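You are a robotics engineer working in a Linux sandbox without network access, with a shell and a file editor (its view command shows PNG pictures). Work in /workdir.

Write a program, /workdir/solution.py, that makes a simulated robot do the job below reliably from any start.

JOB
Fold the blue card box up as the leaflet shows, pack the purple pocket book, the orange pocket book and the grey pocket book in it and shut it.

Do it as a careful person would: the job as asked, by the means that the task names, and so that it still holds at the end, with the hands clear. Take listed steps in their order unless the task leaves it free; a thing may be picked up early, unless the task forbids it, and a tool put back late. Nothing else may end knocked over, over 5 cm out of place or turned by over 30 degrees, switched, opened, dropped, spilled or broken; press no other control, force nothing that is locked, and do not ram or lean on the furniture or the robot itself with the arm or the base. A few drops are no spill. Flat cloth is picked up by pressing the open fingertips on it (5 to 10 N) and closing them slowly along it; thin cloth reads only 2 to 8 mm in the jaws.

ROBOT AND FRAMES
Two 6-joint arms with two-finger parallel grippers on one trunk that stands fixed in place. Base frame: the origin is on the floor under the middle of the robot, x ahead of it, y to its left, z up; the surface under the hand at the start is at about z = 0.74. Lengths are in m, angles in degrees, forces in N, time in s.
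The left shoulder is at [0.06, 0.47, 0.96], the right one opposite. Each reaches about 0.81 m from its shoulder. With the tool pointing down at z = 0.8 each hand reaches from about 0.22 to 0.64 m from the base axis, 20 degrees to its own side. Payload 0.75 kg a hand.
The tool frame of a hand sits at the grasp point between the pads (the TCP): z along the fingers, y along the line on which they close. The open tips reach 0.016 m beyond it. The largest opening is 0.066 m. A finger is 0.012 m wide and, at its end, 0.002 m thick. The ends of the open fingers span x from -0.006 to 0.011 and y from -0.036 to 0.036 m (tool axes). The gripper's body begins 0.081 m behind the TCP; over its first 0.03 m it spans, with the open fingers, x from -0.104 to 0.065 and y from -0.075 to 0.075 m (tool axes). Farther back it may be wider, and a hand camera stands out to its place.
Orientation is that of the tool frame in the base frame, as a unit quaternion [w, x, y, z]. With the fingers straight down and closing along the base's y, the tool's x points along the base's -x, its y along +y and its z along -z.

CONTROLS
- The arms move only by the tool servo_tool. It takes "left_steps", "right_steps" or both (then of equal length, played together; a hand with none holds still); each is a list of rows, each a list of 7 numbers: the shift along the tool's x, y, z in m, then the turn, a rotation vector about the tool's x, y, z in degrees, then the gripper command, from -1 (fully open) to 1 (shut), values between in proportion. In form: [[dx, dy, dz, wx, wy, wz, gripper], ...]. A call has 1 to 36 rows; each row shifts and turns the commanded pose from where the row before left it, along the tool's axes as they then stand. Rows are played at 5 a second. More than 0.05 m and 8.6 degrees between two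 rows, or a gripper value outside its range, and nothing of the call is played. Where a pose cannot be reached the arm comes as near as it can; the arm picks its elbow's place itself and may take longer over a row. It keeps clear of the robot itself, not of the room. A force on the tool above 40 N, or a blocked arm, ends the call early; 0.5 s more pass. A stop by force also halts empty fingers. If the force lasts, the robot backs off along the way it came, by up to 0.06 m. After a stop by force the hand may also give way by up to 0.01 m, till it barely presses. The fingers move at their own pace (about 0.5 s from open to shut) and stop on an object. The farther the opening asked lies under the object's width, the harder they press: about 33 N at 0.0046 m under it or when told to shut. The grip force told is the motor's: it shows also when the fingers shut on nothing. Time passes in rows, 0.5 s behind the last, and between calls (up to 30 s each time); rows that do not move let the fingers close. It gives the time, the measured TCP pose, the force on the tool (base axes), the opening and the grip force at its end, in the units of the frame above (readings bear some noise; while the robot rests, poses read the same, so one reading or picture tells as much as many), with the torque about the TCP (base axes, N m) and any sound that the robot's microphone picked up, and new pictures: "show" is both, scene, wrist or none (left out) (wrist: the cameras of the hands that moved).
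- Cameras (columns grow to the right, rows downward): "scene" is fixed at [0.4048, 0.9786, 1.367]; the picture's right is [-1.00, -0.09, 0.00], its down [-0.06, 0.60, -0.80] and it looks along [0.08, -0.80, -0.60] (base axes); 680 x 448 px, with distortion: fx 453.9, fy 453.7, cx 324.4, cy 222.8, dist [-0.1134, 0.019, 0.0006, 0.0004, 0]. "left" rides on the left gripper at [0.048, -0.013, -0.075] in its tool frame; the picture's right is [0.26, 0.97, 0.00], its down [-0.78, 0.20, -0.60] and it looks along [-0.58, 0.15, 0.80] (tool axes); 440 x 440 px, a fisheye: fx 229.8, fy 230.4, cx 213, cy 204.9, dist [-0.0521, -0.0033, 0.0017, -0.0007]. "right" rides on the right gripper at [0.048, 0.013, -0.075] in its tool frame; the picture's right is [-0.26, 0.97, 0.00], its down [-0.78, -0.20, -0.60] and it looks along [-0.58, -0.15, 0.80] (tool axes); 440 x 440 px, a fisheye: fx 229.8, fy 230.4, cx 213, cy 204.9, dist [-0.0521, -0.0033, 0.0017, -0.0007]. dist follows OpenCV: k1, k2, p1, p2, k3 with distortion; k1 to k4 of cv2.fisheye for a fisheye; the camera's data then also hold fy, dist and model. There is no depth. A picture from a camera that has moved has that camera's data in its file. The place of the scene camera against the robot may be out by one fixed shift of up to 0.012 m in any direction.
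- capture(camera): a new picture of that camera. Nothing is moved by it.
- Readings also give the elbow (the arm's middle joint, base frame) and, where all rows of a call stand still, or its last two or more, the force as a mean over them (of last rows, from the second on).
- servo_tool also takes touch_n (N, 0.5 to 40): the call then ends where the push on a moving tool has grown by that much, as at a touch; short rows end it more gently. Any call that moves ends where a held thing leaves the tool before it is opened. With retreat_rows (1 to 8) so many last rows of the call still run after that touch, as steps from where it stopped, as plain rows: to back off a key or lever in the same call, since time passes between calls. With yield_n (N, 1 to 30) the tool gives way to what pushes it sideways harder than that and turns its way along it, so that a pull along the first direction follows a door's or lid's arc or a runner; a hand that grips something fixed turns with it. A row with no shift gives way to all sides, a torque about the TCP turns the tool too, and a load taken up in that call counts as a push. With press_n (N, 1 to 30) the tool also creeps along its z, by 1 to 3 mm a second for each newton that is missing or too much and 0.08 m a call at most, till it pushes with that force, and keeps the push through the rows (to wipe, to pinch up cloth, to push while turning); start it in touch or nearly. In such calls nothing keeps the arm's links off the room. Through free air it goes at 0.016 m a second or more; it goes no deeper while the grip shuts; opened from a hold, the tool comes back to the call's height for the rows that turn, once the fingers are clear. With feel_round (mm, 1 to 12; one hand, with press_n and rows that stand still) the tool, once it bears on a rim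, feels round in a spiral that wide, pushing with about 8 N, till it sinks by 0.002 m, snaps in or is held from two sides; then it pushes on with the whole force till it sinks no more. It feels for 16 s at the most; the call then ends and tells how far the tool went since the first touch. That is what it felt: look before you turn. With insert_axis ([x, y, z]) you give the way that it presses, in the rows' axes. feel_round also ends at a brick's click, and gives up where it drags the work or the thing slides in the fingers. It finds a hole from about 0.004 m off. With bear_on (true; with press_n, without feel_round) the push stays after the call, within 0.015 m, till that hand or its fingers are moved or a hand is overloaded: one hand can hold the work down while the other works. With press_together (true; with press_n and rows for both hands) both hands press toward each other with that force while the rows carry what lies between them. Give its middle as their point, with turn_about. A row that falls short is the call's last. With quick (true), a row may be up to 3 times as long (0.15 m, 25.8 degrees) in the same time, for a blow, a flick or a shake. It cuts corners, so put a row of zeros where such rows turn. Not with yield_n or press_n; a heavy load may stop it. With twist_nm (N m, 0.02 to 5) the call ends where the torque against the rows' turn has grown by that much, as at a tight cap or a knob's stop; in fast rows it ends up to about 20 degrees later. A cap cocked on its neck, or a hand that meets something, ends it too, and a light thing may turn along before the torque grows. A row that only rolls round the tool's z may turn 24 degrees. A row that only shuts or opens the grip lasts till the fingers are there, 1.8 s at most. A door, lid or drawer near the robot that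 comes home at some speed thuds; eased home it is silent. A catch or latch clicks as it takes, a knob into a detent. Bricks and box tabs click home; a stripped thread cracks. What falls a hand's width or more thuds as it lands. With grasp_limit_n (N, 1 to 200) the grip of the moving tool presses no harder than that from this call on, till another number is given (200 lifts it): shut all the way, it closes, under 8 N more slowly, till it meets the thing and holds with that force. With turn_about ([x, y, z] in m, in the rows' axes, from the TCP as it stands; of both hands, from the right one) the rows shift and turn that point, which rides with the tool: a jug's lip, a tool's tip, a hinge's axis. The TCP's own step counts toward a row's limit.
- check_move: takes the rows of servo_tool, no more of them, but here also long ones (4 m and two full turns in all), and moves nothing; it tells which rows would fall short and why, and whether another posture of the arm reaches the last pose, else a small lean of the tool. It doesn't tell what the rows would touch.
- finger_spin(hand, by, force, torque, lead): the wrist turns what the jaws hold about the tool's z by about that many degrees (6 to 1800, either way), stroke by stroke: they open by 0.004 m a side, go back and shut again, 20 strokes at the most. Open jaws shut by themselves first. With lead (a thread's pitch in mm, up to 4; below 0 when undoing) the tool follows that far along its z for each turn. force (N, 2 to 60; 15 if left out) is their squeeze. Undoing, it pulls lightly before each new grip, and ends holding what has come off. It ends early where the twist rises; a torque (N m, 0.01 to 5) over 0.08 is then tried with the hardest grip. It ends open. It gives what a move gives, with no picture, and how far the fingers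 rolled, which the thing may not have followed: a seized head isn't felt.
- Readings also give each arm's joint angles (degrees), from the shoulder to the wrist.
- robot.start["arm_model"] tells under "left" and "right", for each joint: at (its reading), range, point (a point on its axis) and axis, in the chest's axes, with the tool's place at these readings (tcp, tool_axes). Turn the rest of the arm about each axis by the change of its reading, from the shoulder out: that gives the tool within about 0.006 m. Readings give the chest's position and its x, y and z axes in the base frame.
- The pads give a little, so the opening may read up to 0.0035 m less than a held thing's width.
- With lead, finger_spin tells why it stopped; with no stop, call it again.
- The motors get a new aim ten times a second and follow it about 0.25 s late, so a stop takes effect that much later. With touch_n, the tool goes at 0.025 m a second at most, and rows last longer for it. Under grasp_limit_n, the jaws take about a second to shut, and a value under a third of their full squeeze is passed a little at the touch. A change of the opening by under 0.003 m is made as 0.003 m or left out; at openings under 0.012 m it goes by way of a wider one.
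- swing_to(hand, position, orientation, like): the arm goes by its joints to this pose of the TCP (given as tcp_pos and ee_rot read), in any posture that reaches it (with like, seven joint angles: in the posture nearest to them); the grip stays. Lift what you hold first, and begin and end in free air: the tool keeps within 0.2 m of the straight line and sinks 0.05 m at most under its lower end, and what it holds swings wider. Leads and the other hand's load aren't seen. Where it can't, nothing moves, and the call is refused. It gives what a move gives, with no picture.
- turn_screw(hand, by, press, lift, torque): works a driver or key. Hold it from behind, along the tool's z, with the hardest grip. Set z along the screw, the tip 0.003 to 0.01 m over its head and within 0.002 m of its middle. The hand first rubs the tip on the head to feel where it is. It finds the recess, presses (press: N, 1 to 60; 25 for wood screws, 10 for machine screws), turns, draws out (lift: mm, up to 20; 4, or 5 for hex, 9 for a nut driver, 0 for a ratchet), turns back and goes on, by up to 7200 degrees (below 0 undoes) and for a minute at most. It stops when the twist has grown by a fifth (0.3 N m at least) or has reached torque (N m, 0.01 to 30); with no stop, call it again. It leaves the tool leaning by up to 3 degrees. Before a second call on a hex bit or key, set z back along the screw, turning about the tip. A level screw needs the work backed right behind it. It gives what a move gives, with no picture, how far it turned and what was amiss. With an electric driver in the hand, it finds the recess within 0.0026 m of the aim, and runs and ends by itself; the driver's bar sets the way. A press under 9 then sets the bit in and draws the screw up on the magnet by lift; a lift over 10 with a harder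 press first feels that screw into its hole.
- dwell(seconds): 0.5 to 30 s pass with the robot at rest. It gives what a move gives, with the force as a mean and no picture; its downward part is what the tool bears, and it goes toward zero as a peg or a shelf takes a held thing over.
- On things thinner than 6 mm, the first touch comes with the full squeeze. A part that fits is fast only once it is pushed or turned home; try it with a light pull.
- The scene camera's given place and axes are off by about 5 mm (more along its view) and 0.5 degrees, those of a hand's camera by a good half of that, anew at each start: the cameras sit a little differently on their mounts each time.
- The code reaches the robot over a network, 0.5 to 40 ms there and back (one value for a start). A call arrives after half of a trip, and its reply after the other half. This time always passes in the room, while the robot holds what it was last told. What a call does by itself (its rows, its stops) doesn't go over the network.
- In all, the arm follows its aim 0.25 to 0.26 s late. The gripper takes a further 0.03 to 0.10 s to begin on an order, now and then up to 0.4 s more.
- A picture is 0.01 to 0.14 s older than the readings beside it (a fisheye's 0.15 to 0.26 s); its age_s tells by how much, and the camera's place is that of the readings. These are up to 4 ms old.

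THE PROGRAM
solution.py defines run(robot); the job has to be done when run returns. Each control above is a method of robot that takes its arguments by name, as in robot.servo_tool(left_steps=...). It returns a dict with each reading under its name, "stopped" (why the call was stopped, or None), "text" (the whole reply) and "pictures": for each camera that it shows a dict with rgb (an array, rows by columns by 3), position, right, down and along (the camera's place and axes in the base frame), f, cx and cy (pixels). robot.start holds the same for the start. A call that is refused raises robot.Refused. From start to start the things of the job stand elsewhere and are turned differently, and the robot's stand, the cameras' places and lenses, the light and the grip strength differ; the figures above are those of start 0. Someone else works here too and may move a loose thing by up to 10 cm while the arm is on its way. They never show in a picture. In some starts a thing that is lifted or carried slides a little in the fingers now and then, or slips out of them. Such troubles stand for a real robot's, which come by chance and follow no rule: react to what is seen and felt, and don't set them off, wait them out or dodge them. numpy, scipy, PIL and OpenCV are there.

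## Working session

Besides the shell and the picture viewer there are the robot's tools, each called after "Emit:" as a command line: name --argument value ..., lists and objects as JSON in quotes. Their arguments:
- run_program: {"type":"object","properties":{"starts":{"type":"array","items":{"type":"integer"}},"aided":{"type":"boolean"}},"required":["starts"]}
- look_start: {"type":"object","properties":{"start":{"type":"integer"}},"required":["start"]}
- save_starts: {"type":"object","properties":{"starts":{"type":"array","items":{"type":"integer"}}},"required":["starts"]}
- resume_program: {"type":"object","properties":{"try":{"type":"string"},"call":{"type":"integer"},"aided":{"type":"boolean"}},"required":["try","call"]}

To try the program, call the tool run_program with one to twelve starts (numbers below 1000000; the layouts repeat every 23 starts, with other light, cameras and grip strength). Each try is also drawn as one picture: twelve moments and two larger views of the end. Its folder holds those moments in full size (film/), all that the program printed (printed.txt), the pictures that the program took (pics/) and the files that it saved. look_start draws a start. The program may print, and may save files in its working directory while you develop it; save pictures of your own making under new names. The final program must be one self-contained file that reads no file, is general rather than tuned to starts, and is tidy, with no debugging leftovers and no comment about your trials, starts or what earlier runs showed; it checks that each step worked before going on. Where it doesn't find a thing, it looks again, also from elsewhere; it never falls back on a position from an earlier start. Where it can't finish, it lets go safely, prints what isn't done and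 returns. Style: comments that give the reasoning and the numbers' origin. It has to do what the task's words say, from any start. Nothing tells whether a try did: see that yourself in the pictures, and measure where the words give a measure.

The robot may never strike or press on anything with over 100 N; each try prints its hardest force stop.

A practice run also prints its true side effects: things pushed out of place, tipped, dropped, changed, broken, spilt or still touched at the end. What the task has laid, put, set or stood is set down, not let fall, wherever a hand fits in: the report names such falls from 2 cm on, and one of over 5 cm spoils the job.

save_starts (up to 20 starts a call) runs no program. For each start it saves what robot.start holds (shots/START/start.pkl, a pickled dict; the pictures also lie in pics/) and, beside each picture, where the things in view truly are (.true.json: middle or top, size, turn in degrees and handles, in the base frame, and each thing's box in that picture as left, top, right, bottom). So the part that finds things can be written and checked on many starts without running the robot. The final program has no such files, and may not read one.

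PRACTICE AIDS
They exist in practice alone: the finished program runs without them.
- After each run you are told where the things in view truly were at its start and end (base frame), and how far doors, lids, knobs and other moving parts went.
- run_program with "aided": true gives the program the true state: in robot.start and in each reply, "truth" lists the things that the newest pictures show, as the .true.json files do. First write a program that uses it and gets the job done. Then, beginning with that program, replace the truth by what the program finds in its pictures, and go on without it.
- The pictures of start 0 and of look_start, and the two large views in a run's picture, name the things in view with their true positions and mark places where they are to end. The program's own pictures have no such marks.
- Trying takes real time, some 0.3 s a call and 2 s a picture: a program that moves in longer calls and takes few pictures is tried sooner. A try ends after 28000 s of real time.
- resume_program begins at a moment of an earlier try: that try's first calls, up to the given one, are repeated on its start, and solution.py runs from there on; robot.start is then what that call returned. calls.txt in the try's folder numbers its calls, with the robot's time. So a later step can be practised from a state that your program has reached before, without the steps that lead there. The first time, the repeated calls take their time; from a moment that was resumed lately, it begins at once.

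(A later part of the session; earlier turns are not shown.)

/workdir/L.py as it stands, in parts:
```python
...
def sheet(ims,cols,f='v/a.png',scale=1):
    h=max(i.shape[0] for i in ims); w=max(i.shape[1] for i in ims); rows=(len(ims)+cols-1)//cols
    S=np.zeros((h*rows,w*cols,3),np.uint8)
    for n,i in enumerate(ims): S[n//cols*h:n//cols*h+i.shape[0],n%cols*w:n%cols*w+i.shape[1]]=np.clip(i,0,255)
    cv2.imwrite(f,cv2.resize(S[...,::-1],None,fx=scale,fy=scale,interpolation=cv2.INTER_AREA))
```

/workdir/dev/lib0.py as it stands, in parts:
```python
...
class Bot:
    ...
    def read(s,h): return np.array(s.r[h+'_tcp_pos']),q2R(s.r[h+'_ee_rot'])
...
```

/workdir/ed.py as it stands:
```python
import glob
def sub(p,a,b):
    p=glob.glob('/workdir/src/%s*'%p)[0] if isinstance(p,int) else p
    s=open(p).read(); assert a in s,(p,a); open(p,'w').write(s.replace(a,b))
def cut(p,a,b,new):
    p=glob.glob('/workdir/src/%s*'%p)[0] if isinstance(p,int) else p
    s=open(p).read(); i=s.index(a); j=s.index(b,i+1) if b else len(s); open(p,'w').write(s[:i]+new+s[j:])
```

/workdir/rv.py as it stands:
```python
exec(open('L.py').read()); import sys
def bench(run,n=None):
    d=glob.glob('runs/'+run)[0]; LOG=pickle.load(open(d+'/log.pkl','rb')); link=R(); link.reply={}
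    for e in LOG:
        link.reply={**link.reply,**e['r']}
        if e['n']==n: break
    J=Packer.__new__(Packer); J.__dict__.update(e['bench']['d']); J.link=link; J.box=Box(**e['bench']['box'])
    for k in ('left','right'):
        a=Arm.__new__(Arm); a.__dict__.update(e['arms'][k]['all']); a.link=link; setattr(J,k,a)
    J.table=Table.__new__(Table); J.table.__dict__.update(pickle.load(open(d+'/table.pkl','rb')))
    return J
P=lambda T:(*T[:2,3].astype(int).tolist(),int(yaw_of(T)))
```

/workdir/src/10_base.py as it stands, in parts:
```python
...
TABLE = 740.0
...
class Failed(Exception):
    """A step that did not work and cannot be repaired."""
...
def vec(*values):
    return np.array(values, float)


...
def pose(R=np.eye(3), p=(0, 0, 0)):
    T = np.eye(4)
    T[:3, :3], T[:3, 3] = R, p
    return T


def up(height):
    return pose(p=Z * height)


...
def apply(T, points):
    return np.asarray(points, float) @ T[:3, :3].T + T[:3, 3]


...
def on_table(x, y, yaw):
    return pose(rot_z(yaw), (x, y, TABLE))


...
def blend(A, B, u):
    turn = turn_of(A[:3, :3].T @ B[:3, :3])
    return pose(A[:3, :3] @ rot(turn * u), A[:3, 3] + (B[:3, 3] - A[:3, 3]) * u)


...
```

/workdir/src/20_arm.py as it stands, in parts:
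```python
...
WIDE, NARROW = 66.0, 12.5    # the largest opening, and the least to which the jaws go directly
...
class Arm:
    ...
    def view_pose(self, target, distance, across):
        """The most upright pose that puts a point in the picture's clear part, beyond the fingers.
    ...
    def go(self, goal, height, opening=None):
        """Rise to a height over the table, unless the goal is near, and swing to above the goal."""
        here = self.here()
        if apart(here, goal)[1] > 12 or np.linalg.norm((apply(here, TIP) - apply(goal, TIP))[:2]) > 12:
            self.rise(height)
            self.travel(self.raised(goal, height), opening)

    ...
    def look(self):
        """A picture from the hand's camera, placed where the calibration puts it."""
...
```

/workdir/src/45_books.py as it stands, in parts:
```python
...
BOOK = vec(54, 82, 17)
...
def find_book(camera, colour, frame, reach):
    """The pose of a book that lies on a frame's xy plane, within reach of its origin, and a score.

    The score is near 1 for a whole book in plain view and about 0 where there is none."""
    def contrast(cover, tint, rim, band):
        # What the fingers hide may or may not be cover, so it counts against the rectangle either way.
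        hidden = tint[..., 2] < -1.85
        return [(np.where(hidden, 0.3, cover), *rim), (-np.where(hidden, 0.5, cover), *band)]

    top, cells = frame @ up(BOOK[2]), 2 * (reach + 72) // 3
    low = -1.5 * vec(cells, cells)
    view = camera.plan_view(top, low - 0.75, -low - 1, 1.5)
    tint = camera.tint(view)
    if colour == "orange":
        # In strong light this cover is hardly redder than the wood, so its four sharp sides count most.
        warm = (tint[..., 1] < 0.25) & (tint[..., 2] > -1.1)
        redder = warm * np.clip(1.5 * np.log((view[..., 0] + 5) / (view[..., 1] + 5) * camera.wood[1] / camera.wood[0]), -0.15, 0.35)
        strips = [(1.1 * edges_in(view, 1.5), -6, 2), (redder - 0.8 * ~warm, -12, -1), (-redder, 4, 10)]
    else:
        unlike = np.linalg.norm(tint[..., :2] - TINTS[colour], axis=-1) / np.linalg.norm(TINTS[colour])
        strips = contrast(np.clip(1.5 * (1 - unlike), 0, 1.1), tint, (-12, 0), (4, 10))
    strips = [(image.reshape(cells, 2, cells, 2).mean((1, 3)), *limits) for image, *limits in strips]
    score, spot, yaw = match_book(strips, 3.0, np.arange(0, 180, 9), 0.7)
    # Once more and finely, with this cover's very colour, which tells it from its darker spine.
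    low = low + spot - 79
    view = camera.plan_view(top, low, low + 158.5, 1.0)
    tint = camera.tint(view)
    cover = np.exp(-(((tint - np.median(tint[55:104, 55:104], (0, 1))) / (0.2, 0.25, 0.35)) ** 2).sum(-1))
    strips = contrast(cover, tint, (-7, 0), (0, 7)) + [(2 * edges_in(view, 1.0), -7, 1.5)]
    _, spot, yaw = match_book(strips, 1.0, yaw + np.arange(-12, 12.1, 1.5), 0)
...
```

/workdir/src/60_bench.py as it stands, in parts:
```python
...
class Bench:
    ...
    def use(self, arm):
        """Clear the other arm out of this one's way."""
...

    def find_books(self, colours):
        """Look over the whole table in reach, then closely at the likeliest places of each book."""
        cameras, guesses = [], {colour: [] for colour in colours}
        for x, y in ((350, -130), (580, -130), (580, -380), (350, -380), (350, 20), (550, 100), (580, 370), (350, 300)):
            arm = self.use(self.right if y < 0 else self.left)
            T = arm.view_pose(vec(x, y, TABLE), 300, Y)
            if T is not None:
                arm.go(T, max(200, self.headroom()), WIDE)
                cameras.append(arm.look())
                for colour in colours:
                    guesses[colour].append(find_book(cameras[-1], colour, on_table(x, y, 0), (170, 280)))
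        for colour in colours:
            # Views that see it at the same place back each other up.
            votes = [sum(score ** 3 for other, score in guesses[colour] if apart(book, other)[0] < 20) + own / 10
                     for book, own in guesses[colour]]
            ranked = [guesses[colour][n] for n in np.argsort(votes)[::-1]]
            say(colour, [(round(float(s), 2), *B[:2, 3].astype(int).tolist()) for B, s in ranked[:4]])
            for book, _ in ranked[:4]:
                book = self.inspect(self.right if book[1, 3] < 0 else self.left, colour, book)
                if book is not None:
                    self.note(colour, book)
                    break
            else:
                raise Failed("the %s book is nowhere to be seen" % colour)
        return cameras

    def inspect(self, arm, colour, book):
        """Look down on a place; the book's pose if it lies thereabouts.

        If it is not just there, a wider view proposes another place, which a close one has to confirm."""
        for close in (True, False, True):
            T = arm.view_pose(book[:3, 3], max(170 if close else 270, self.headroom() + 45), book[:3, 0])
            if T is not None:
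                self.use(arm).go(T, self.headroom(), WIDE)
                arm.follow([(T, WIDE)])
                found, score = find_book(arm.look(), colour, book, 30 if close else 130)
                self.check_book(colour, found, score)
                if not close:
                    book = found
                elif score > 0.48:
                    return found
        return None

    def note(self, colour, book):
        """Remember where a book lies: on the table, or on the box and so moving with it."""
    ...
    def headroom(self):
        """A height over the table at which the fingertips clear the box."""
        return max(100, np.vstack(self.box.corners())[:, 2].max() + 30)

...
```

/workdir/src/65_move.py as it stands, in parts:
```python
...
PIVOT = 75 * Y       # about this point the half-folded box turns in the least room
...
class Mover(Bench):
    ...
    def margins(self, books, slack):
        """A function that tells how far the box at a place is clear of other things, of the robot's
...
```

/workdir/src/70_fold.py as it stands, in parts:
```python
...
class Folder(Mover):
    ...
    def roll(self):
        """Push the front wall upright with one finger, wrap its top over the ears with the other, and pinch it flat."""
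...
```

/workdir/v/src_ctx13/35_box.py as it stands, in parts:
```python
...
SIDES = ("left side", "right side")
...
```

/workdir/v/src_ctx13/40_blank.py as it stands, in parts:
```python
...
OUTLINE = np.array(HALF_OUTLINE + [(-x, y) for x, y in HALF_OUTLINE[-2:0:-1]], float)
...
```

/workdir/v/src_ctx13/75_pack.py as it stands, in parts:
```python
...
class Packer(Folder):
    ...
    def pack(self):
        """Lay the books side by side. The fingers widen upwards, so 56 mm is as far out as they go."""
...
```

```bash
cd /workdir && cat > e1.py <<'E'
from ed import *
cut(60,'    def find_books(','    def inspect(','''    def scan(self, shift):
        """Pictures of all the table that is in reach, each with the place at which it was aimed."""
        views = []
        for x, y in np.array([(350, -130), (580, -130), (580, -380), (350, -380), (350, 20), (550, 100), (580, 370), (350, 300)]) + shift:
            arm = self.use(self.right if y < 0 else self.left)
            T = arm.view_pose(vec(x, y, TABLE), 300, Y)
            if T is not None:
                arm.go(T, max(200, self.headroom()), WIDE)
                views.append((arm.look(), on_table(x, y, 0)))
        return views

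    def find_books(self, colours):
        """Scan the table, if need be anew from elsewhere, and look closely at the likeliest places of each book."""
        cameras, missing = [], list(colours)
        for shift in ((0, 0), (60, 90), (-60, -90)):
            views = self.scan(shift)
            cameras += [camera for camera, _ in views]
            for colour in missing[:]:
                guesses = sorted((find_book(camera, colour, place, (170, 280)) for camera, place in views), key=lambda guess: -guess[1])
                sightings = (self.inspect(self.right if book[1, 3] < 0 else self.left, colour, book) for book, _ in guesses[:4])
                book = next((book for book in sightings if book is not None), None)
                if book is not None:
                    self.note(colour, book)
                    missing.remove(colour)
            if not missing:
                return cameras
        raise Failed("the %s book is nowhere to be seen" % missing[0])

''')
sub(45,'''    top, cells = frame @ up(BOOK[2]), 2 * (reach + 72) // 3
    low = -1.5 * vec(cells, cells)
''','''    columns, rows = 2 * (np.broadcast_to(reach, 2) + 72) // 3
    top, low = frame @ up(BOOK[2]), -1.5 * vec(columns, rows)
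''')
sub(45,'image.reshape(cells, 2, cells, 2)','image.reshape(rows, 2, columns, 2)')
E
PYTHONPATH=. python3 e1.py; cat > t1.py <<'E'
exec(open('rv.py').read())
for run in ('092_start57','092_start61'):
    J=bench(run); print(run,P(J.box.place),{c:P(b) for c,b in J.books.items()})
    def slide(route,slack=0,sides=SIDES):
        m=J.margins(J.books,slack); print('slack',slack)
        for p in route[:4]: print(P(p),m(p))
        start=route[0]
        print([m(blend(start @ pose(p=PIVOT), route[1] @ pose(p=PIVOT), u) @ pose(p=-PIVOT))[:2].round().tolist() for u in np.linspace(0,1,7)])
        raise KeyError
    J.slide=slide
    try: J.pack() if J.locked else J.roll()
    except KeyError: pass
E
python3 t1.py
```

```text
092_start57 (382, 217, -101) {'purple': (346, 1, 112), 'orange': (730, -584, 172), 'grey': (424, -193, 90)}Traceback (most recent call last):
  File "/workdir/t1.py", line 11, in <module>
    try: J.pack() if J.locked else J.roll()
                                   ~~~~~~^^
  File "<string>", line 1817, in roll
  File "<string>", line 1788, in hold
  File "<string>", line 1041, in use
  File "<string>", line 437, in park
  File "<string>", line 432, in go
  File "<string>", line 398, in rise
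  File "<string>", line 341, in follow
AttributeError: 'R' object has no attribute 'call'
```

```bash
cd /workdir && sed -i 's/    J.slide=slide/    J.slide=slide; J.use=lambda a:a/; s/except KeyError: pass/except Exception as e: print(repr(e))/' t1.py; python3 t1.py 2>&1 | cut -c1-200; grep -B1 -A1 -E "raise|^Failed" runs/092_start61/out.txt | cut -c1-120; grep -E "slide|carry" runs/092_start61/out.txt | head -8
```

```text
092_start57 (382, 217, -101) {'purple': (346, 1, 112), 'orange': (730, -584, 172), 'grey': (424, -193, 90)}
AttributeError("'R' object has no attribute 'call'")
092_start61 (428, 349, -59) {'purple': (538, -54, 127), 'orange': (347, -127, 147), 'grey': (380, 74, 119)}
slack 0
(428, 349, -59) [ -6.   81.  120.2 104.4]
(428, 334, -59) [ -9.    66.   120.2  119.36]
(428, 319, -59) [ -9.    51.   120.2  134.32]
(413, 319, -59) [ -9.    53.36 105.2  133.2 ]
[[-6.0, 81.0], [-9.0, 78.0], [-15.0, 75.0], [-15.0, 72.0], [-9.0, 72.0], [-9.0, 69.0], [-9.0, 66.0]]
KeyError()
  File "solution.py", line 1490, in slide
    raise Failed("the box is out of reach")
<run_path>.Failed: the box is out of reach
#268 slide [367.24 356.56] -51
#319 slide [409.72 310.66] -53
#487 slide [428.51 349.97] -59
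    self.attempt(self.slide, route, slack)
  File "solution.py", line 1490, in slide
```

```bash
cd /workdir && sed -i "s/    J.slide=slide;/    if J.locked: J.box=Box(**pickle.load(open('runs\/'+run+'\/states.pkl','rb'))['locked']['box'])\n    J.slide=slide;/" t1.py; python3 t1.py 2>&1 | cut -c1-200 | head -7; cat > t5.py <<'E'
exec(open('rv.py').read())
ims=[]
for run in sorted(glob.glob('runs/092*')):
    try: J=bench(run[5:],100)
    except Exception: continue
    t=J.table; im=np.dstack([255*(1-(t.free|t.air)),200*t.free,200*t.air]).astype(np.uint8)
    cv2.polylines(im,[((apply(J.box.place,np.c_[OUTLINE,0*OUTLINE[:,0]])[:,:2]-t.LOW)/3).astype(np.int32)],True,(0,0,0),1)
    im=cv2.resize(im[100:480].transpose(1,0,2)[::-1,::-1].copy(),None,fx=.7,fy=.7); cv2.putText(im,run[-2:],(3,14),0,.5,(255,255,255)); ims.append(im)
sheet(ims,4)
E
python3 t5.py
```

```text
092_start57 (382, 217, -101) {'purple': (346, 1, 112), 'orange': (730, -584, 172), 'grey': (424, -193, 90)}
AttributeError("'R' object has no attribute 'call'")
092_start61 (428, 349, -59) {'purple': (538, -54, 127), 'orange': (347, -127, 147), 'grey': (380, 74, 119)}
slack 0
(428, 349, -59) [ -6.   81.  120.2 104.4]
(428, 334, -59) [ -9.    66.   120.2  119.36]
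(428, 319, -59) [ -9.    51.   120.2  134.32]
```

View /workdir/v/a.png

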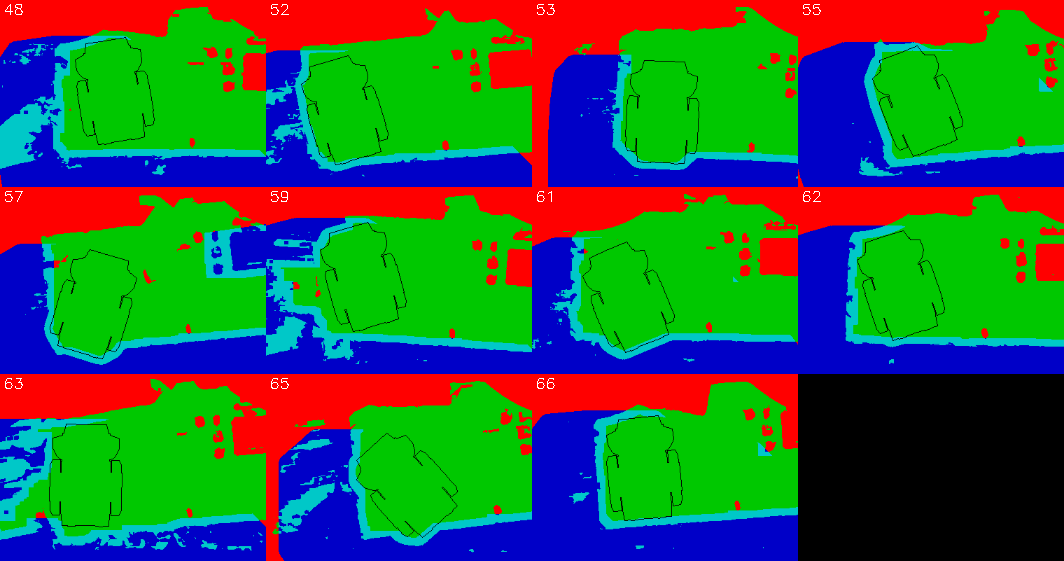

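```bash
cd /workdir && wc -l src/*.py && cat src/65_move.py
```

```text
   139 src/10_base.py
   328 src/20_arm.py
    63 src/30_cam.py
    82 src/35_box.py
   149 src/40_blank.py
    86 src/45_books.py
   176 src/50_survey.py
   226 src/60_bench.py
   270 src/65_move.py
   420 src/70_fold.py
   176 src/75_pack.py
    22 src/90_run.py
  2137 total
# ------------------------------------------------------------------ moving the books and the box

PIVOT = 75 * Y       # about this point the half-folded box turns in the least room
# Books are carried just over the 23 mm blocks on the table, and so cannot fall far if they slip.
# At that height they go round the box's side and in between its back ears.
CARRY_HEIGHT = 34
WAY_IN = np.array([(165, 120, 0), (0, 120, 0), (0, 4, 0)])


def low_points(poses):
    """The box's middle, and the points of a hand in some poses that are low enough to meet things on the table."""
    points = np.vstack([np.zeros(3)] + [apply(T, HAND_POINTS) for T in poses])
    return points[points[:, 2] < 30]


class Mover(Bench):
    """Carrying the books, and sliding the box to where the arms can work on it."""

    def way_in(self, book, goal):
        """The places that a book passes on its way into the box."""
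        x, y, _ = apply(inverse(self.box.place), book[:3, 3])
        passed = 0 if x > 110 and y < 120 else 1 if y > 110 else 2
        return [pose(goal[:3, :3], point) for point in apply(self.box.place, WAY_IN[passed:])]

    def plan_carry(self, arm, book, goal, boxed):
        """The least tilted hold across a book that serves all the way: (hold, places to pass), or None.

        A book may be laid either way round. Only a nearly upright hand fits between the box's walls."""
        def room(hold, way):
            places = [blend(book, way[0], u) for u in (0, 1 / 3, 2 / 3)] + way
            return min(arm.ease([way[-1] @ hold]), arm.ease(up(CARRY_HEIGHT) @ T @ hold for T in places))

        ways = [[*(self.way_in(book, end) if boxed else ()), end] for end in (goal, goal @ pose(rot_z(180)))]
        tilts, sides = (range(-20, 21, 5), (-4, 0, 4)) if boxed else (range(-45, 46, 5), range(-12, 13, 3))
        for tilt, side in sorted(((t, s) for t in tilts for s in sides), key=lambda lean: abs(lean[0]) + 4 * abs(lean[1])):
            holds = [tool_at((0, 0, max(6, 1.5 + 33 * sin(abs(side)))), rot_y(side) @ rot_x(tilt) @ axes(-Z, way * X)) for way in (1, -1)]
            plans = [(hold, way) for hold in holds for way in ways if apply(hold, BODY)[:, 2].min() > 20 and arm.ease([book @ hold]) > 3]
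            rooms = [room(*plan) for plan in plans]
            if max(rooms, default=0) > 3:
                return plans[np.argmax(rooms)]
        return None

    def bare_spots(self, book, places, near):
        """Where a book could lie on the table with the box at any of `places`, the nearest to `near` first."""
        things = [apply(other, BOOK_CORNERS) for other in self.books.values() if other is not book]
        room = self.table.room(self.table.free, things + [apply(place, np.vstack(self.box.corners())) for place in places])
        spots = [on_table(x, y, yaw) for x in range(260, 540, 20) for y in range(-300, 241, 20) for yaw in range(0, 180, 30)]
        # The outline takes in the open fingers.
        outline = np.array([(x, y, 0) for x in (-36, 0, 36) for y in (-41, -14, 14, 41)])
        return (spot for spot in sorted(spots, key=lambda T: np.linalg.norm(T[:2, 3] - near)) if room(apply(spot, outline)) > 18)

    def leaves_room(self, place):
        """Whether the box at a place leaves a bare spot at which one arm can pass a book to the other."""
        things = [apply(book, BOOK_CORNERS) for book in self.books.values()] + [apply(place, np.vstack(self.box.corners()))]
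        room = self.table.room(self.table.free, things)
        # The left hand has to stand upright there; the right one may lean.
        return any(room(spot[None]) > 66 for spot in np.mgrid[280:500:10, -100:200:10].reshape(2, -1).T
                   if np.hypot(*spot - self.left.shoulder[:2]) < 600 and np.hypot(*spot - self.right.shoulder[:2]) < 670)

    def plan_leg(self, book, goal, boxed):
        """The arm, hold and way of a book's next move: to its goal, or else to where the other arm takes over."""
        arms = (self.left, self.right)
        for arm in arms:
            plan = self.plan_carry(arm, book, goal, boxed)
            if plan:
                return (arm, *plan)
        first, second = ([arm for arm in arms if self.plan_carry(arm, T, T, upright)] for T, upright in ((book, False), (goal, boxed)))
        for spot in self.bare_spots(book, [self.box.place], (380, 40)) if first else ():
            if any(self.plan_carry(arm, pose(p=12 * arm.sign * Y) @ spot, goal, boxed) for arm in second):
                for arm in first:
                    plan = self.plan_carry(arm, book, spot, False)
                    if plan:
                        return (arm, *plan)
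        raise Failed("a book lies out of reach")

    def carry(self, arm, book, hold, way):
        """Carry a book past some places and set it down at the last. Returns where it now lies."""
        goal = way[-1]
        arm.go(up(20) @ book @ hold, self.headroom(), WIDE)
        arm.move(up(20) @ book @ hold, WIDE, speed=20, within=1.5)
        arm.follow([(book @ hold, None)], speed=6)
        arm.follow([(book @ hold, 0)], rest=5, grasp_limit_n=20)
        # Only if the box stands between the book and the first of these places is it lifted over the walls.
        rim = apply(self.box.place, self.box.rim())
        near = cdist(rim[:, :2], np.linspace(book[:2, 3], way[0][:2, 3], 30)).min(1) < (55 if len(way) != 2 else 0)
        height = max(CARRY_HEIGHT + 6, rim[near, 2].max(initial=0) - TABLE + 18)
        start, first = arm.raised(book @ hold, height), arm.raised(way[0] @ hold, height)
        say("carry", arm.name, "gap", round(arm.gap(), 1), "h", round(height), len(way), "tilt", np.round(np.degrees(np.arcsin(hold[:2, 2]))))
        for move in (lambda: arm.follow([(start, None)], speed=10), lambda: arm.follow([(first, None)], speed=18, turn_speed=5.5),
                     lambda: arm.follow([(arm.raised(T @ hold, CARRY_HEIGHT + 6), None) for T in way for _ in range(2)], speed=12),
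                     lambda: arm.move(up(8) @ goal @ hold, speed=10, within=1.5), lambda: arm.follow([(up(-1) @ goal @ hold, None)], speed=3)):
            # The pads give, so a held book reads about a millimetre less than its width.
            if not 49 < arm.gap() < 57:
                raise Stopped("the book is not in the jaws")
            move()
        # The jaws open only just, since the fingers' backs may be wedged against the books beside it.
        with suppress(Stopped):
            arm.follow([(goal @ hold, arm.gap() + 3.5)], rest=2)
        arm.rise(self.headroom())
        return goal

    def bring(self, colour, goal, boxed):
        """Get a book from wherever it lies to a place in the box or on the table."""
        arm, slipped = self.right if self.whereabouts(colour)[1, 3] < -60 else self.left, False
        for count in range(12):
            book = self.inspect(arm, colour, self.whereabouts(colour))
            if book is None:
                self.find_books([colour])
                arm = self.right if self.whereabouts(colour)[1, 3] < 0 else self.left
                continue
            self.note(colour, book)
            book = self.whereabouts(colour)
            miss = np.abs(apply(inverse(goal) @ book, BOOK_CORNERS)).max(0) - BOOK / 2
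            # A book that has merely dropped into its place is taken up again and set down.
            if (miss[:2] < (vec(6, 8) + max(0, count - 5) if boxed else 15)).all() and not (slipped and count < 9):
                return
            seen_by, (arm, hold, way) = arm, self.plan_leg(book, goal, boxed)
            # An arm takes a book only where its own camera has just seen it.
            if arm is not seen_by:
                continue
            slipped = self.attempt(self.carry, arm, book, hold, way) is None
            self.note(colour, on_table(*apply(arm.here(), TIP)[:2], yaw_of(arm.here() @ inverse(hold))) if slipped else way[-1])
        raise Failed("the %s book does not get to its place" % colour)

    def reach(self, left, options=(1, -1), right=lambda option: [], pressed=(), suits=lambda place: True):
        """Make sure that the arms can do a move, if need be by sliding the box on the table.

        `left(option)` and `right(option)` list the hands' poses in the box frame; the usual options
        are the two ways round of the jaws. `pressed` lists points that the table has to bear, and `suits`
        is a further test of the box's place. Returns the best option."""
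        moves = [(option, left(option), right(option)) for option in options]
        moves = [(*move, low_points(move[1] + move[2])) for move in moves]
        bare = self.table.room(self.table.free | self.table.air)

        def room(place, move):
            # The right hand works at the box's right side, which has to face that arm, or the arms would cross.
            if move[2] and place[1, 0] > -0.6:
                return -100
            helper = self.right.ease(place @ up(-depth) @ T for T in move[2] for depth in (0, 15))
            if helper < 0 or bare(apply(place, move[3])) < 3:
                return min(helper, -1)
            return min(helper, self.left.ease(place @ T for T in move[1]))

        def merit(move):
            # Of the options that are easy enough, the one with the least swing of the joints wins.
            ease = room(self.box.place, move)
            if ease < 8:
                return ease
            return min(ease, 25) + 10 - np.abs(self.left.joints(self.box.place @ move[1][0]) - self.left.aim).max() / 36

        def best_route(books, slack):
            # A few steps more are worth it for a place that leaves the arms more room.
            best, most, longest = None, 4, np.inf
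            for route in self.routes(self.margins(books, slack)):
                if len(route) > longest or most > 12:
                    break
                ease = max(room(route[-1], move) for move in moves) if self.borne(route[-1], pressed) > 8 else 0
                if ease > most and suits(route[-1]):
                    best, most, longest = route, ease, min(longest, len(route) + 3)
            return best

        for _ in range(10):
            move = max(moves, key=merit)
            if merit(move) > 2.5 and self.borne(self.box.place, pressed) > 0 and suits(self.box.place):
                hand = apply(self.box.place, move[3])
                if all((np.abs(apply(inverse(book), hand)) > BOOK / 2 + (4, 4, 22)).any(1).all() for book in self.books.values()):
                    return move[0]
                self.make_way([self.box.place], [hand])
                continue
            # If there is no other way, books are moved, and then the box may brush what it should keep clear of.
            for slack, books in ((slack, books) for slack in (0, 20) for books in (self.books, {})):
                route = best_route(books, slack)
                if route:
                    break
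            else:
                break
            if books is self.books:
                self.attempt(self.slide, route, slack)
            else:
                self.make_way(route, [apply(place, np.vstack(self.box.corners())) for place in route])
            self.see()
        raise Failed("the box cannot be brought within reach")

    def keep_off(self):
        """Each stroke drags the box by a centimetre or so. If it has crept up to something, slide it back."""
        margins = self.margins(self.books, 0)
        if margins(self.box.place)[0] < -22:
            route = next((route for route in islice(self.routes(margins), 150) if margins(route[-1])[0] > 0), None)
            if route:
                with suppress(Failed):
                    self.attempt(self.slide, route)
                self.see()

    def make_way(self, route, shapes):
        """Lay the book that reaches farthest into some shapes aside, clear of the box's route."""
        colour = max(self.books, key=lambda colour: max(inside(hull(shape), [p]) for shape in shapes
                                                        for p in apply(self.books[colour], BOOK_CORNERS)))
        spot = next(self.bare_spots(self.books[colour], route, (330, -90)), None)
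        if spot is None:
            raise Failed("there is no room on the table")
        self.bring(colour, spot, False)

    def borne(self, place, points):
        """How far some points of the box lie inside the part of the table that surely bears them."""
        return inside(self.table.firm, apply(place, points)) if len(points) else np.inf

    def margins(self, books, slack):
        """A function that tells how far the box at a place is clear of other things, of the robot's
        stand and of tipping off the table."""
        rim, table = self.box.rim(), self.table
        rooms = table.room(table.free | table.air), table.room(np.ones_like(table.free), [apply(book, BOOK_CORNERS) for book in books.values()])

        def margins_at(place):
            points = apply(place, rim)
            return vec(*(room(points) - 12 + slack for room in rooms), points[:, 0].min() - STAND_FRONT + 10, self.borne(place, [30 * Y]) - 55)
        return margins_at

    def routes(self, margins):
        """All ways along which the box can be slid and turned in small steps, the shortest first."""
        start, first = self.box.place, margins(self.box.place)
        queue, seen = deque([((0, 0, 0), [start], first)]), {(0, 0, 0)}
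        # Pressed on, the flat blank slides but does not turn; that takes a wall to hold it by.
        steps = np.eye(3, dtype=int)[:3 if any(self.box.angles[side] > 70 for side in SIDES) else 2]
        while queue:
            (x, y, turn), route, before = queue.popleft()
            yield route
            for cell in [(x + a, y + b, (turn + c) % 48) for a, b, c in (*steps, *-steps)]:
                if cell not in seen:
                    seen.add(cell)
                    place = pose(p=15 * vec(*cell[:2], 0)) @ start @ about(PIVOT, rot_z(7.5 * cell[2]))
                    after = margins(place)
                    # Where the box already lies too close to something, it must hardly get closer.
                    if (after >= np.where(before < 0, first - 3.5, 0)).all():
                        queue.append((cell, route + [place], after))

    def slide(self, route, slack=0, sides=SIDES):
        """Slide the box as far along a route as one sweep takes it: by a wall that stands, or else by pressing on its base."""
        if self.box.lid_angle() > 120:
            raise Failed("the box is out of reach, and its lid covers the walls")
        arm, start, margins = self.use(self.left), self.box.place, self.margins(self.books, slack)
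        # A loose side stays where it is left, so it is held leaning a little inwards.
        walls = [pose(rot_z(90), WALL_MIDDLE * Y)] * self.locked + [
            self.box.crease(side) @ pose(rot_y(0 if self.locked else -5)) for side in sides if self.box.angles[side] > 70]
        holds = [wall @ tool_at(22 * Z, rot_x(tilt) @ axes(-Z, way * X)) for tilt in (0, -25, 25) for wall in walls for way in (1, -1)]
        gripped = bool(holds)
        holds = holds or [tool_at((0, y, CARD - 0.2), rot_z(spin) @ DOWN) for y in (45, 80) for spin in (0, 180)]
        sweeps = ([blend(start @ pose(p=PIVOT), goal @ pose(p=PIVOT), u) @ pose(p=-PIVOT) for u in np.linspace(0, 1, 13)]
                  for goal in route[:0:-1] if apart(start, goal)[1] < 130)
        least = np.minimum(margins(start), 0) - 4
        plans = ((sweep, hold) for sweep in sweeps if all((margins(place) > least).all() for place in sweep) for hold in holds
                 if arm.ease(place @ hold for place in (up(70) @ start, *sweep, up(70) @ sweep[-1])) > 0)
        sweep, hold = next(plans, (None, None))
        if sweep is None:
            raise Failed("the box is out of reach")
        say("slide", sweep[-1][:2, 3], round(yaw_of(sweep[-1])))
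        stops, end = [(place @ hold, None) for place in sweep], sweep[-1] @ hold
        if gripped:
            self.approach(up(38) @ hold, 30)
            self.play([(hold, None)], speed=10)
            self.play([(hold, 0)], rest=2, grasp_limit_n=200)
            arm.follow(stops, speed=10, turn_speed=3)
            arm.follow([(end, 24)], rest=1)
        else:
            self.approach(up(4) @ hold, WIDE)
            self.play([(hold, None)], speed=2)
            # The pads grip the card twice as well as the table does, which resists with about 4 N.
            drag = 4 * unit((end - start @ hold)[:3, 3] + 1e-6)
            arm.follow(stops, push=drag - 10 * Z, speed=8, turn_speed=3)
        arm.follow([(end, None), (up(70) @ end, None)])
        self.box.place = sweep[-1]
```

```bash
cd /workdir && cat src/50_survey.py src/45_books.py
```

```text
# ----------------------------------------------------------------------- the box as it is folded

# Points along the rim of each panel's inner face, and points 1 mm farther along the rim.
RIMS = {name: np.array([points, points + np.cross(Z, normals)])
        for name, panel in PANELS.items() for points, normals in [edge_samples(np.array(panel[3]), 4.0)]}


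def faces(box, eye, move):
    """For each panel, what takes its inner face to the face turned to the eye; cut edges are not blue."""
    frames = {name: move @ box.frame(name) for name in PANELS}
    return {name: T if apply(inverse(T), eye)[2] > 0 else T @ up(-CARD) for name, T in frames.items()}


def cast(points, eye):
    """Where points appear on the table's plane, z = 0, when seen from `eye`."""
    return eye + (points - eye) * (eye[2] / np.maximum(eye[2] - points[..., 2:], 0.2 * eye[2]))


def silhouette(box, eye, low, size, step, move=np.eye(4)):
    """The box's outline on the table's plane as a mask."""
    mask = np.zeros((size, size), np.uint8)
    for name, T in faces(box, eye, move).items():
        cells = (cast(apply(T, [(x, y, CARD) for x, y in PANELS[name][3]]), eye)[:, :2] - low) / step
        cv2.fillConvexPoly(mask, cv2.convexHull(np.round(cells * 16).astype(np.int32)), 1, shift=4)
    return mask


def match_box(camera, box, loose, reach, turn):
    """The place, and the angles of the `loose` creases, whose outline best covers the blue.

    Also returns the share of the blue that this explains."""
    step, half = 2.5, 340.0
    low, size, margin = vec(-half, 50 - half), int(2 * half / step), int(reach / step)

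    def evidence(margin):
        view = camera.plan_view(box.place, low - margin * step, low + (size + margin - 0.5) * step, step)
        masks = colour_masks(camera.tint(view))
        return masks["card"].astype(np.float32) - masks["wood"], apply(inverse(box.place), camera.pose[:3, 3])

    for _ in range(2 if loose else 1):
        (blue, eye), best = evidence(margin), (-np.inf, None)
        for yaw in np.arange(-turn, turn + 1, 2):
            turned = about(50 * Y, rot_z(yaw))
            mask = silhouette(box, eye, low, size, step, turned)
            score = cv2.matchTemplate(blue, mask.astype(np.float32), cv2.TM_CCORR)
            row, column = np.unravel_index(np.argmax(score), score.shape)
            if score[row, column] > best[0]:
                best = (score[row, column], pose(p=vec(column - margin, row - margin, 0) * step) @ turned)
        box = Box(box.place @ best[1], box.angles)
        (blue, eye), margin, turn = evidence(0), 6, 2
        for name, angles in loose.items():
            # Of angles that look alike, the one nearest to what is expected wins.
            cost = cv2.contourArea(hull(PANELS[name][3])) / 2500
            box = max((box.folded({name: a}) for a in angles), key=lambda other: (
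                (blue * silhouette(other, eye, low, size, step)).sum() - cost * abs(other.angles[name] - box.angles[name])))
    mask = silhouette(box, eye, low, size, step)
    near = cv2.dilate(mask, np.ones((21, 21))) > 0
    wrong = ((blue < 0) & (mask > 0)).sum() + ((blue > 0) & near & (mask == 0)).sum()
    return box, 1 - (wrong + 50) / (((blue > 0) & near).sum() + 50)


def fit_box(camera, box, loose):
    """Refine the place and the folded creases on the box's outline against the table."""
    names = [name for name in PANELS if box.angles[name] or name in loose]
    doubt = vec(5, 5, 2, *(8 if name in loose else 2 for name in names))
    camera = camera.placed(inverse(box.place) @ camera.pose)
    eye, low = camera.pose[:3, 3], vec(-400, -350)

    def model(x):
        return box.folded({name: box.angles[name] + a for name, a in zip(names, x[3:])}), pose(rot_z(x[2]), (*x[:2], 0))

    def rims(x):
        other, move = model(x)
        return cast(np.concatenate([apply(T, RIMS[name]) for name, T in faces(other, eye, move).items()], 1), eye)

    x = np.zeros(len(doubt))
    for radius in (7, 5, 3, 2.5):
        (other, move), (points, ahead) = model(x), rims(x)
        normals = np.cross(ahead - points, Z)
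        normals /= np.linalg.norm(normals, axis=1)[:, None] + 1e-9
        mask = silhouette(other, eye, low, 1600, 0.5, move)
        out, back = (camera.sample(mask, ((points + d * normals)[:, :2] - low) / 0.5).astype(int) for d in (0.8, -0.8))
        outer = out != back
        pixels, normal, offset, found = card_edge(camera, points[outer], (normals * (back - out)[:, None])[outer], radius)
        J = np.column_stack([((camera.project(rims(x + d)[0][outer]) - pixels) * normal).sum(1) / 0.05
                             for d in 0.05 * np.eye(len(x))])
        change = np.zeros(len(x))
        for n in range(8):
            # Neighbouring points err alike, so each counts as a measurement to no better than 1 px.
            weight = found / (1 + ((offset - J @ change) / max(0.6, radius / (1 + n))) ** 2)
            change = np.linalg.solve(J.T @ (J * weight[:, None]) + np.diag(doubt ** -2.0),
                                     J.T @ (weight * offset) - x / doubt ** 2)
        x += change
    other, move = model(x)
    angles = {**box.angles, **{name: other.angles[name] for name in loose}}
    return Box(box.place @ move, angles), int((found & (np.abs(offset - J @ change) < 1)).sum())


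def find_cut_edge(camera, box, name, angles):
    """The angle of a panel that stands over other card, where only its upper cut edge shows: a thin
    brown line on the blue. None if there is no such line."""
    lines = cv2.morphologyEx(cv2.GaussianBlur(camera.rgb[..., 0] / camera.wood[0], (0, 0), 1.2), cv2.MORPH_TOPHAT, np.ones((9, 9)))

    def strength(angle):
        points = apply(box.folded({name: angle}).frame(name), RIMS[name][0] - Z * CARD / 2)
        points = points[points[:, 2] > 0.8 * points[:, 2].max()]
        return np.sqrt(camera.sample(lines, camera.project(apply(box.place, points)))).mean()

    best = max(angles, key=strength)
    return best if strength(best) > 0.19 else None


# ------------------------------------------------------------------------------------- the table

def hull(points):
    return cv2.convexHull(np.asarray(points, np.float32)[:, :2].copy())


def inside(polygon, points):
    """How far the outermost of some points lies inside a polygon."""
    return min(cv2.pointPolygonTest(polygon, (float(p[0]), float(p[1])), True) for p in points)


class Table:
    """A map of where the table is bare."""
    STEP, LOW, HIGH = 3.0, vec(100, -700), vec(900, 900)

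    def __init__(self, cameras, blank, books):
        bare = seen = 0
        cells = np.stack(np.meshgrid(*(np.arange(a, b, self.STEP) for a, b in zip(self.LOW, self.HIGH))), -1)
        for camera in cameras:
            tint = camera.tint(camera.plan_view(on_table(0, 0, 0), self.LOW, self.HIGH, self.STEP))
            masks, eye = colour_masks(tint), camera.pose[:3, 3]
            steep = np.linalg.norm(cells - eye[:2], axis=-1) < 1.3 * (eye[2] - TABLE)
            # Dark planks look orange. Wooden things differ from the table only in being lighter or darker.
            shade = np.clip(tint[..., 2] * 80 + 128, 0, 255).astype(np.uint8)
            odd = ~(masks["wood"] | masks["orange"]) | (cv2.absdiff(shade, cv2.medianBlur(shade, 21)) > 16)
            # Seams and knots in the wood are too thin to fill much of a 15 mm square.
            odd = cv2.blur(odd.astype(np.float32), (5, 5)) > 0.35
            valid = steep & (cv2.dilate(masks["none"].astype(np.uint8), np.ones((5, 5))) == 0)
            bare, seen = bare + (valid & ~odd), seen + valid
        _, things, sizes, _ = cv2.connectedComponentsWithStats((bare <= 0.5 * seen).astype(np.uint8))
        self.finish((things == 0) | (sizes[things, cv2.CC_STAT_AREA] < 30), blank, books)

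    def finish(self, free, blank, books):
        self.free = free.astype(np.uint8)
        outline = apply(blank, np.c_[OUTLINE, np.zeros(len(OUTLINE))])
        lying = [outline] + [apply(book, BOOK_CORNERS) for book in books]
        for corners in lying:
            self.paint(self.free, corners, 1, 21)
        # The box may hang over the table's edges towards the robot and its left arm.
        self.air = np.zeros_like(self.free)
        self.paint(self.air, np.vstack([outline + (x, y, 0) for x in (0, -300) for y in (0, 300)]), 1, 21)
        self.paint(self.air, np.vstack([np.vstack(lying) + (x, y, 0) for x, y in ((0, 0), (-300, 0), (-300, -300))]), 1, 0)
        _, parts = cv2.connectedComponents(cv2.erode(self.free, np.ones((21, 21))))
        column, row = ((blank[:2, 3] - self.LOW) / self.STEP).astype(int)
        top = parts == parts[row, column]
        self.air[cv2.morphologyEx(np.pad(top, 50).astype(np.uint8), cv2.MORPH_CLOSE, np.ones((45, 45)))[50:-50, 50:-50] > 0] = 0
        # A wooden floor can pass for the table, so that is trusted to bear a press no farther out than things lay on it.
        corners, cells = np.vstack(lying)[:, :2], np.argwhere(top)[:, ::-1] * self.STEP + self.LOW
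        self.firm = hull(np.vstack([corners, cells[((cells > corners.min(0) + 15) & (cells < corners.max(0) - 15)).all(1)]]))

    def paint(self, image, points, value, margin):
        polygon = ((hull(points) - self.LOW) / self.STEP).astype(np.int32)
        cv2.fillConvexPoly(image, polygon, value)
        cv2.polylines(image, [polygon], True, value, int(2 * margin / self.STEP) + 1)

    def room(self, free, things=()):
        """A function that tells how far the nearest of some points is inside `free` and outside the things."""
        free = free.copy()
        for corners in things:
            self.paint(free, corners, 0, 0)
        distance = np.clip(cv2.distanceTransform(free, cv2.DIST_L2, 5) - cv2.distanceTransform(1 - free, cv2.DIST_L2, 5), -99, 99) * self.STEP
        return lambda points: map_coordinates(distance, ((points[:, :2] - self.LOW) / self.STEP).T[::-1], order=0, mode="nearest").min()


# ----------------------------------------------------------------------------------------- books

# A book's frame lies in the middle of its underside, with y along its long side.
BOOK = vec(54, 82, 17)
BOOK_CORNERS = np.array([(-1, -1, 0), (1, -1, 0), (1, 1, 0), (-1, 1, 0)]) * BOOK / 2
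PACKING_ORDER = ("purple", "orange", "grey")
# Redness and blueness of each thing, as Camera.tint gives them.
TINTS = {"wood": (0, 0), "card": (0, 1.02), "purple": (0.83, 0.56), "orange": (0.3, -0.12), "grey": (0, 0.49)}


def colour_masks(tint):
    """Which pixels show which thing. The fingers and the fisheye's rim are black and show none."""
    distance = [np.linalg.norm(tint[..., :2] - t, axis=-1) for t in TINTS.values()]
    nearest = np.where((tint[..., 2] > -1.2) | (tint[..., 1] > 0.95), np.argmin(distance, 0), len(TINTS))
    return {name: nearest == n for n, name in enumerate([*TINTS, "none"])}


def edges_in(view, step):
    """The edges in a plan view as complex numbers: twice the direction across them is the phase, and
    the size is near 1 wherever the brightness changes by more than half a percent a millimetre."""
    rows, columns = np.gradient(cv2.GaussianBlur(np.log(view[..., 1] + 10), (0, 0), 1 / step), step)
    slope = (columns + 1j * rows) * cv2.erode((view.sum(-1) > 25).astype(np.uint8), np.ones((7, 7)))
    return slope ** 2 / (np.abs(slope) ** 2 + 0.005 ** 2)


def match_book(strips, step, yaws, worst):
    """The book-sized rectangle with the best sides: its score, its middle in mm from the images' corner, its yaw.

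    `strips` lists images, each with a range of distances out from a side; the side scores the sum of their
    means there. Edges count if they run along it. The worst side has the share `worst` of the score."""
    half = int(70 / step)
    grid = np.moveaxis(np.mgrid[-half:half + 1, -half:half + 1][::-1], 0, -1) * step
    best = (-np.inf, None, None)

    def side_score(normal, distance, length):
        out, along = np.moveaxis(grid @ rot_z(normal)[:2, :2] - (distance, 0), -1, 0)
        total = 0
        for image, low, high in strips:
            if np.iscomplexobj(image):
                image = image.real * cos(2 * normal) + image.imag * sin(2 * normal)
            shape = np.clip(0.5 + np.min([out - low, high - out, length / 2 - 2 - np.abs(along)], 0) / step, 0, 1)
            total += cv2.matchTemplate(image.astype(np.float32), (shape / shape.sum()).astype(np.float32), cv2.TM_CCORR)
        return total

    for yaw in yaws:
        sides = np.array([side_score(yaw + 90 * n, BOOK[n % 2] / 2, BOOK[1 - n % 2]) for n in range(4)])
        score = worst * sides.min(0) + (1 - worst) * sides.mean(0)
        row, column = np.unravel_index(np.argmax(score), score.shape)
        if score[row, column] > best[0]:
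            best = (score[row, column], (vec(column, row) + half) * step, yaw)
    return best


def find_book(camera, colour, frame, reach):
    """The pose of a book that lies on a frame's xy plane, within reach of its origin, and a score.

    The score is near 1 for a whole book in plain view and about 0 where there is none."""
    def contrast(cover, tint, rim, band):
        # What the fingers hide may or may not be cover, so it counts against the rectangle either way.
        hidden = tint[..., 2] < -1.85
        return [(np.where(hidden, 0.3, cover), *rim), (-np.where(hidden, 0.5, cover), *band)]

    columns, rows = 2 * (np.broadcast_to(reach, 2) + 72) // 3
    top, low = frame @ up(BOOK[2]), -1.5 * vec(columns, rows)
    view = camera.plan_view(top, low - 0.75, -low - 1, 1.5)
    tint = camera.tint(view)
    if colour == "orange":
        # In strong light this cover is hardly redder than the wood, so its four sharp sides count most.
        warm = (tint[..., 1] < 0.25) & (tint[..., 2] > -1.1)
        redder = warm * np.clip(1.5 * np.log((view[..., 0] + 5) / (view[..., 1] + 5) * camera.wood[1] / camera.wood[0]), -0.15, 0.35)
        strips = [(1.1 * edges_in(view, 1.5), -6, 2), (redder - 0.8 * ~warm, -12, -1), (-redder, 4, 10)]
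    else:
        unlike = np.linalg.norm(tint[..., :2] - TINTS[colour], axis=-1) / np.linalg.norm(TINTS[colour])
        strips = contrast(np.clip(1.5 * (1 - unlike), 0, 1.1), tint, (-12, 0), (4, 10))
    strips = [(image.reshape(rows, 2, columns, 2).mean((1, 3)), *limits) for image, *limits in strips]
    score, spot, yaw = match_book(strips, 3.0, np.arange(0, 180, 9), 0.7)
    # Once more and finely, with this cover's very colour, which tells it from its darker spine.
    low = low + spot - 79
    view = camera.plan_view(top, low, low + 158.5, 1.0)
    tint = camera.tint(view)
    cover = np.exp(-(((tint - np.median(tint[55:104, 55:104], (0, 1))) / (0.2, 0.25, 0.35)) ** 2).sum(-1))
    strips = contrast(cover, tint, (-7, 0), (0, 7)) + [(2 * edges_in(view, 1.0), -7, 1.5)]
    _, spot, yaw = match_book(strips, 1.0, yaw + np.arange(-12, 12.1, 1.5), 0)
    return frame @ pose(rot_z(yaw), (*(low + spot), 0)), score
```

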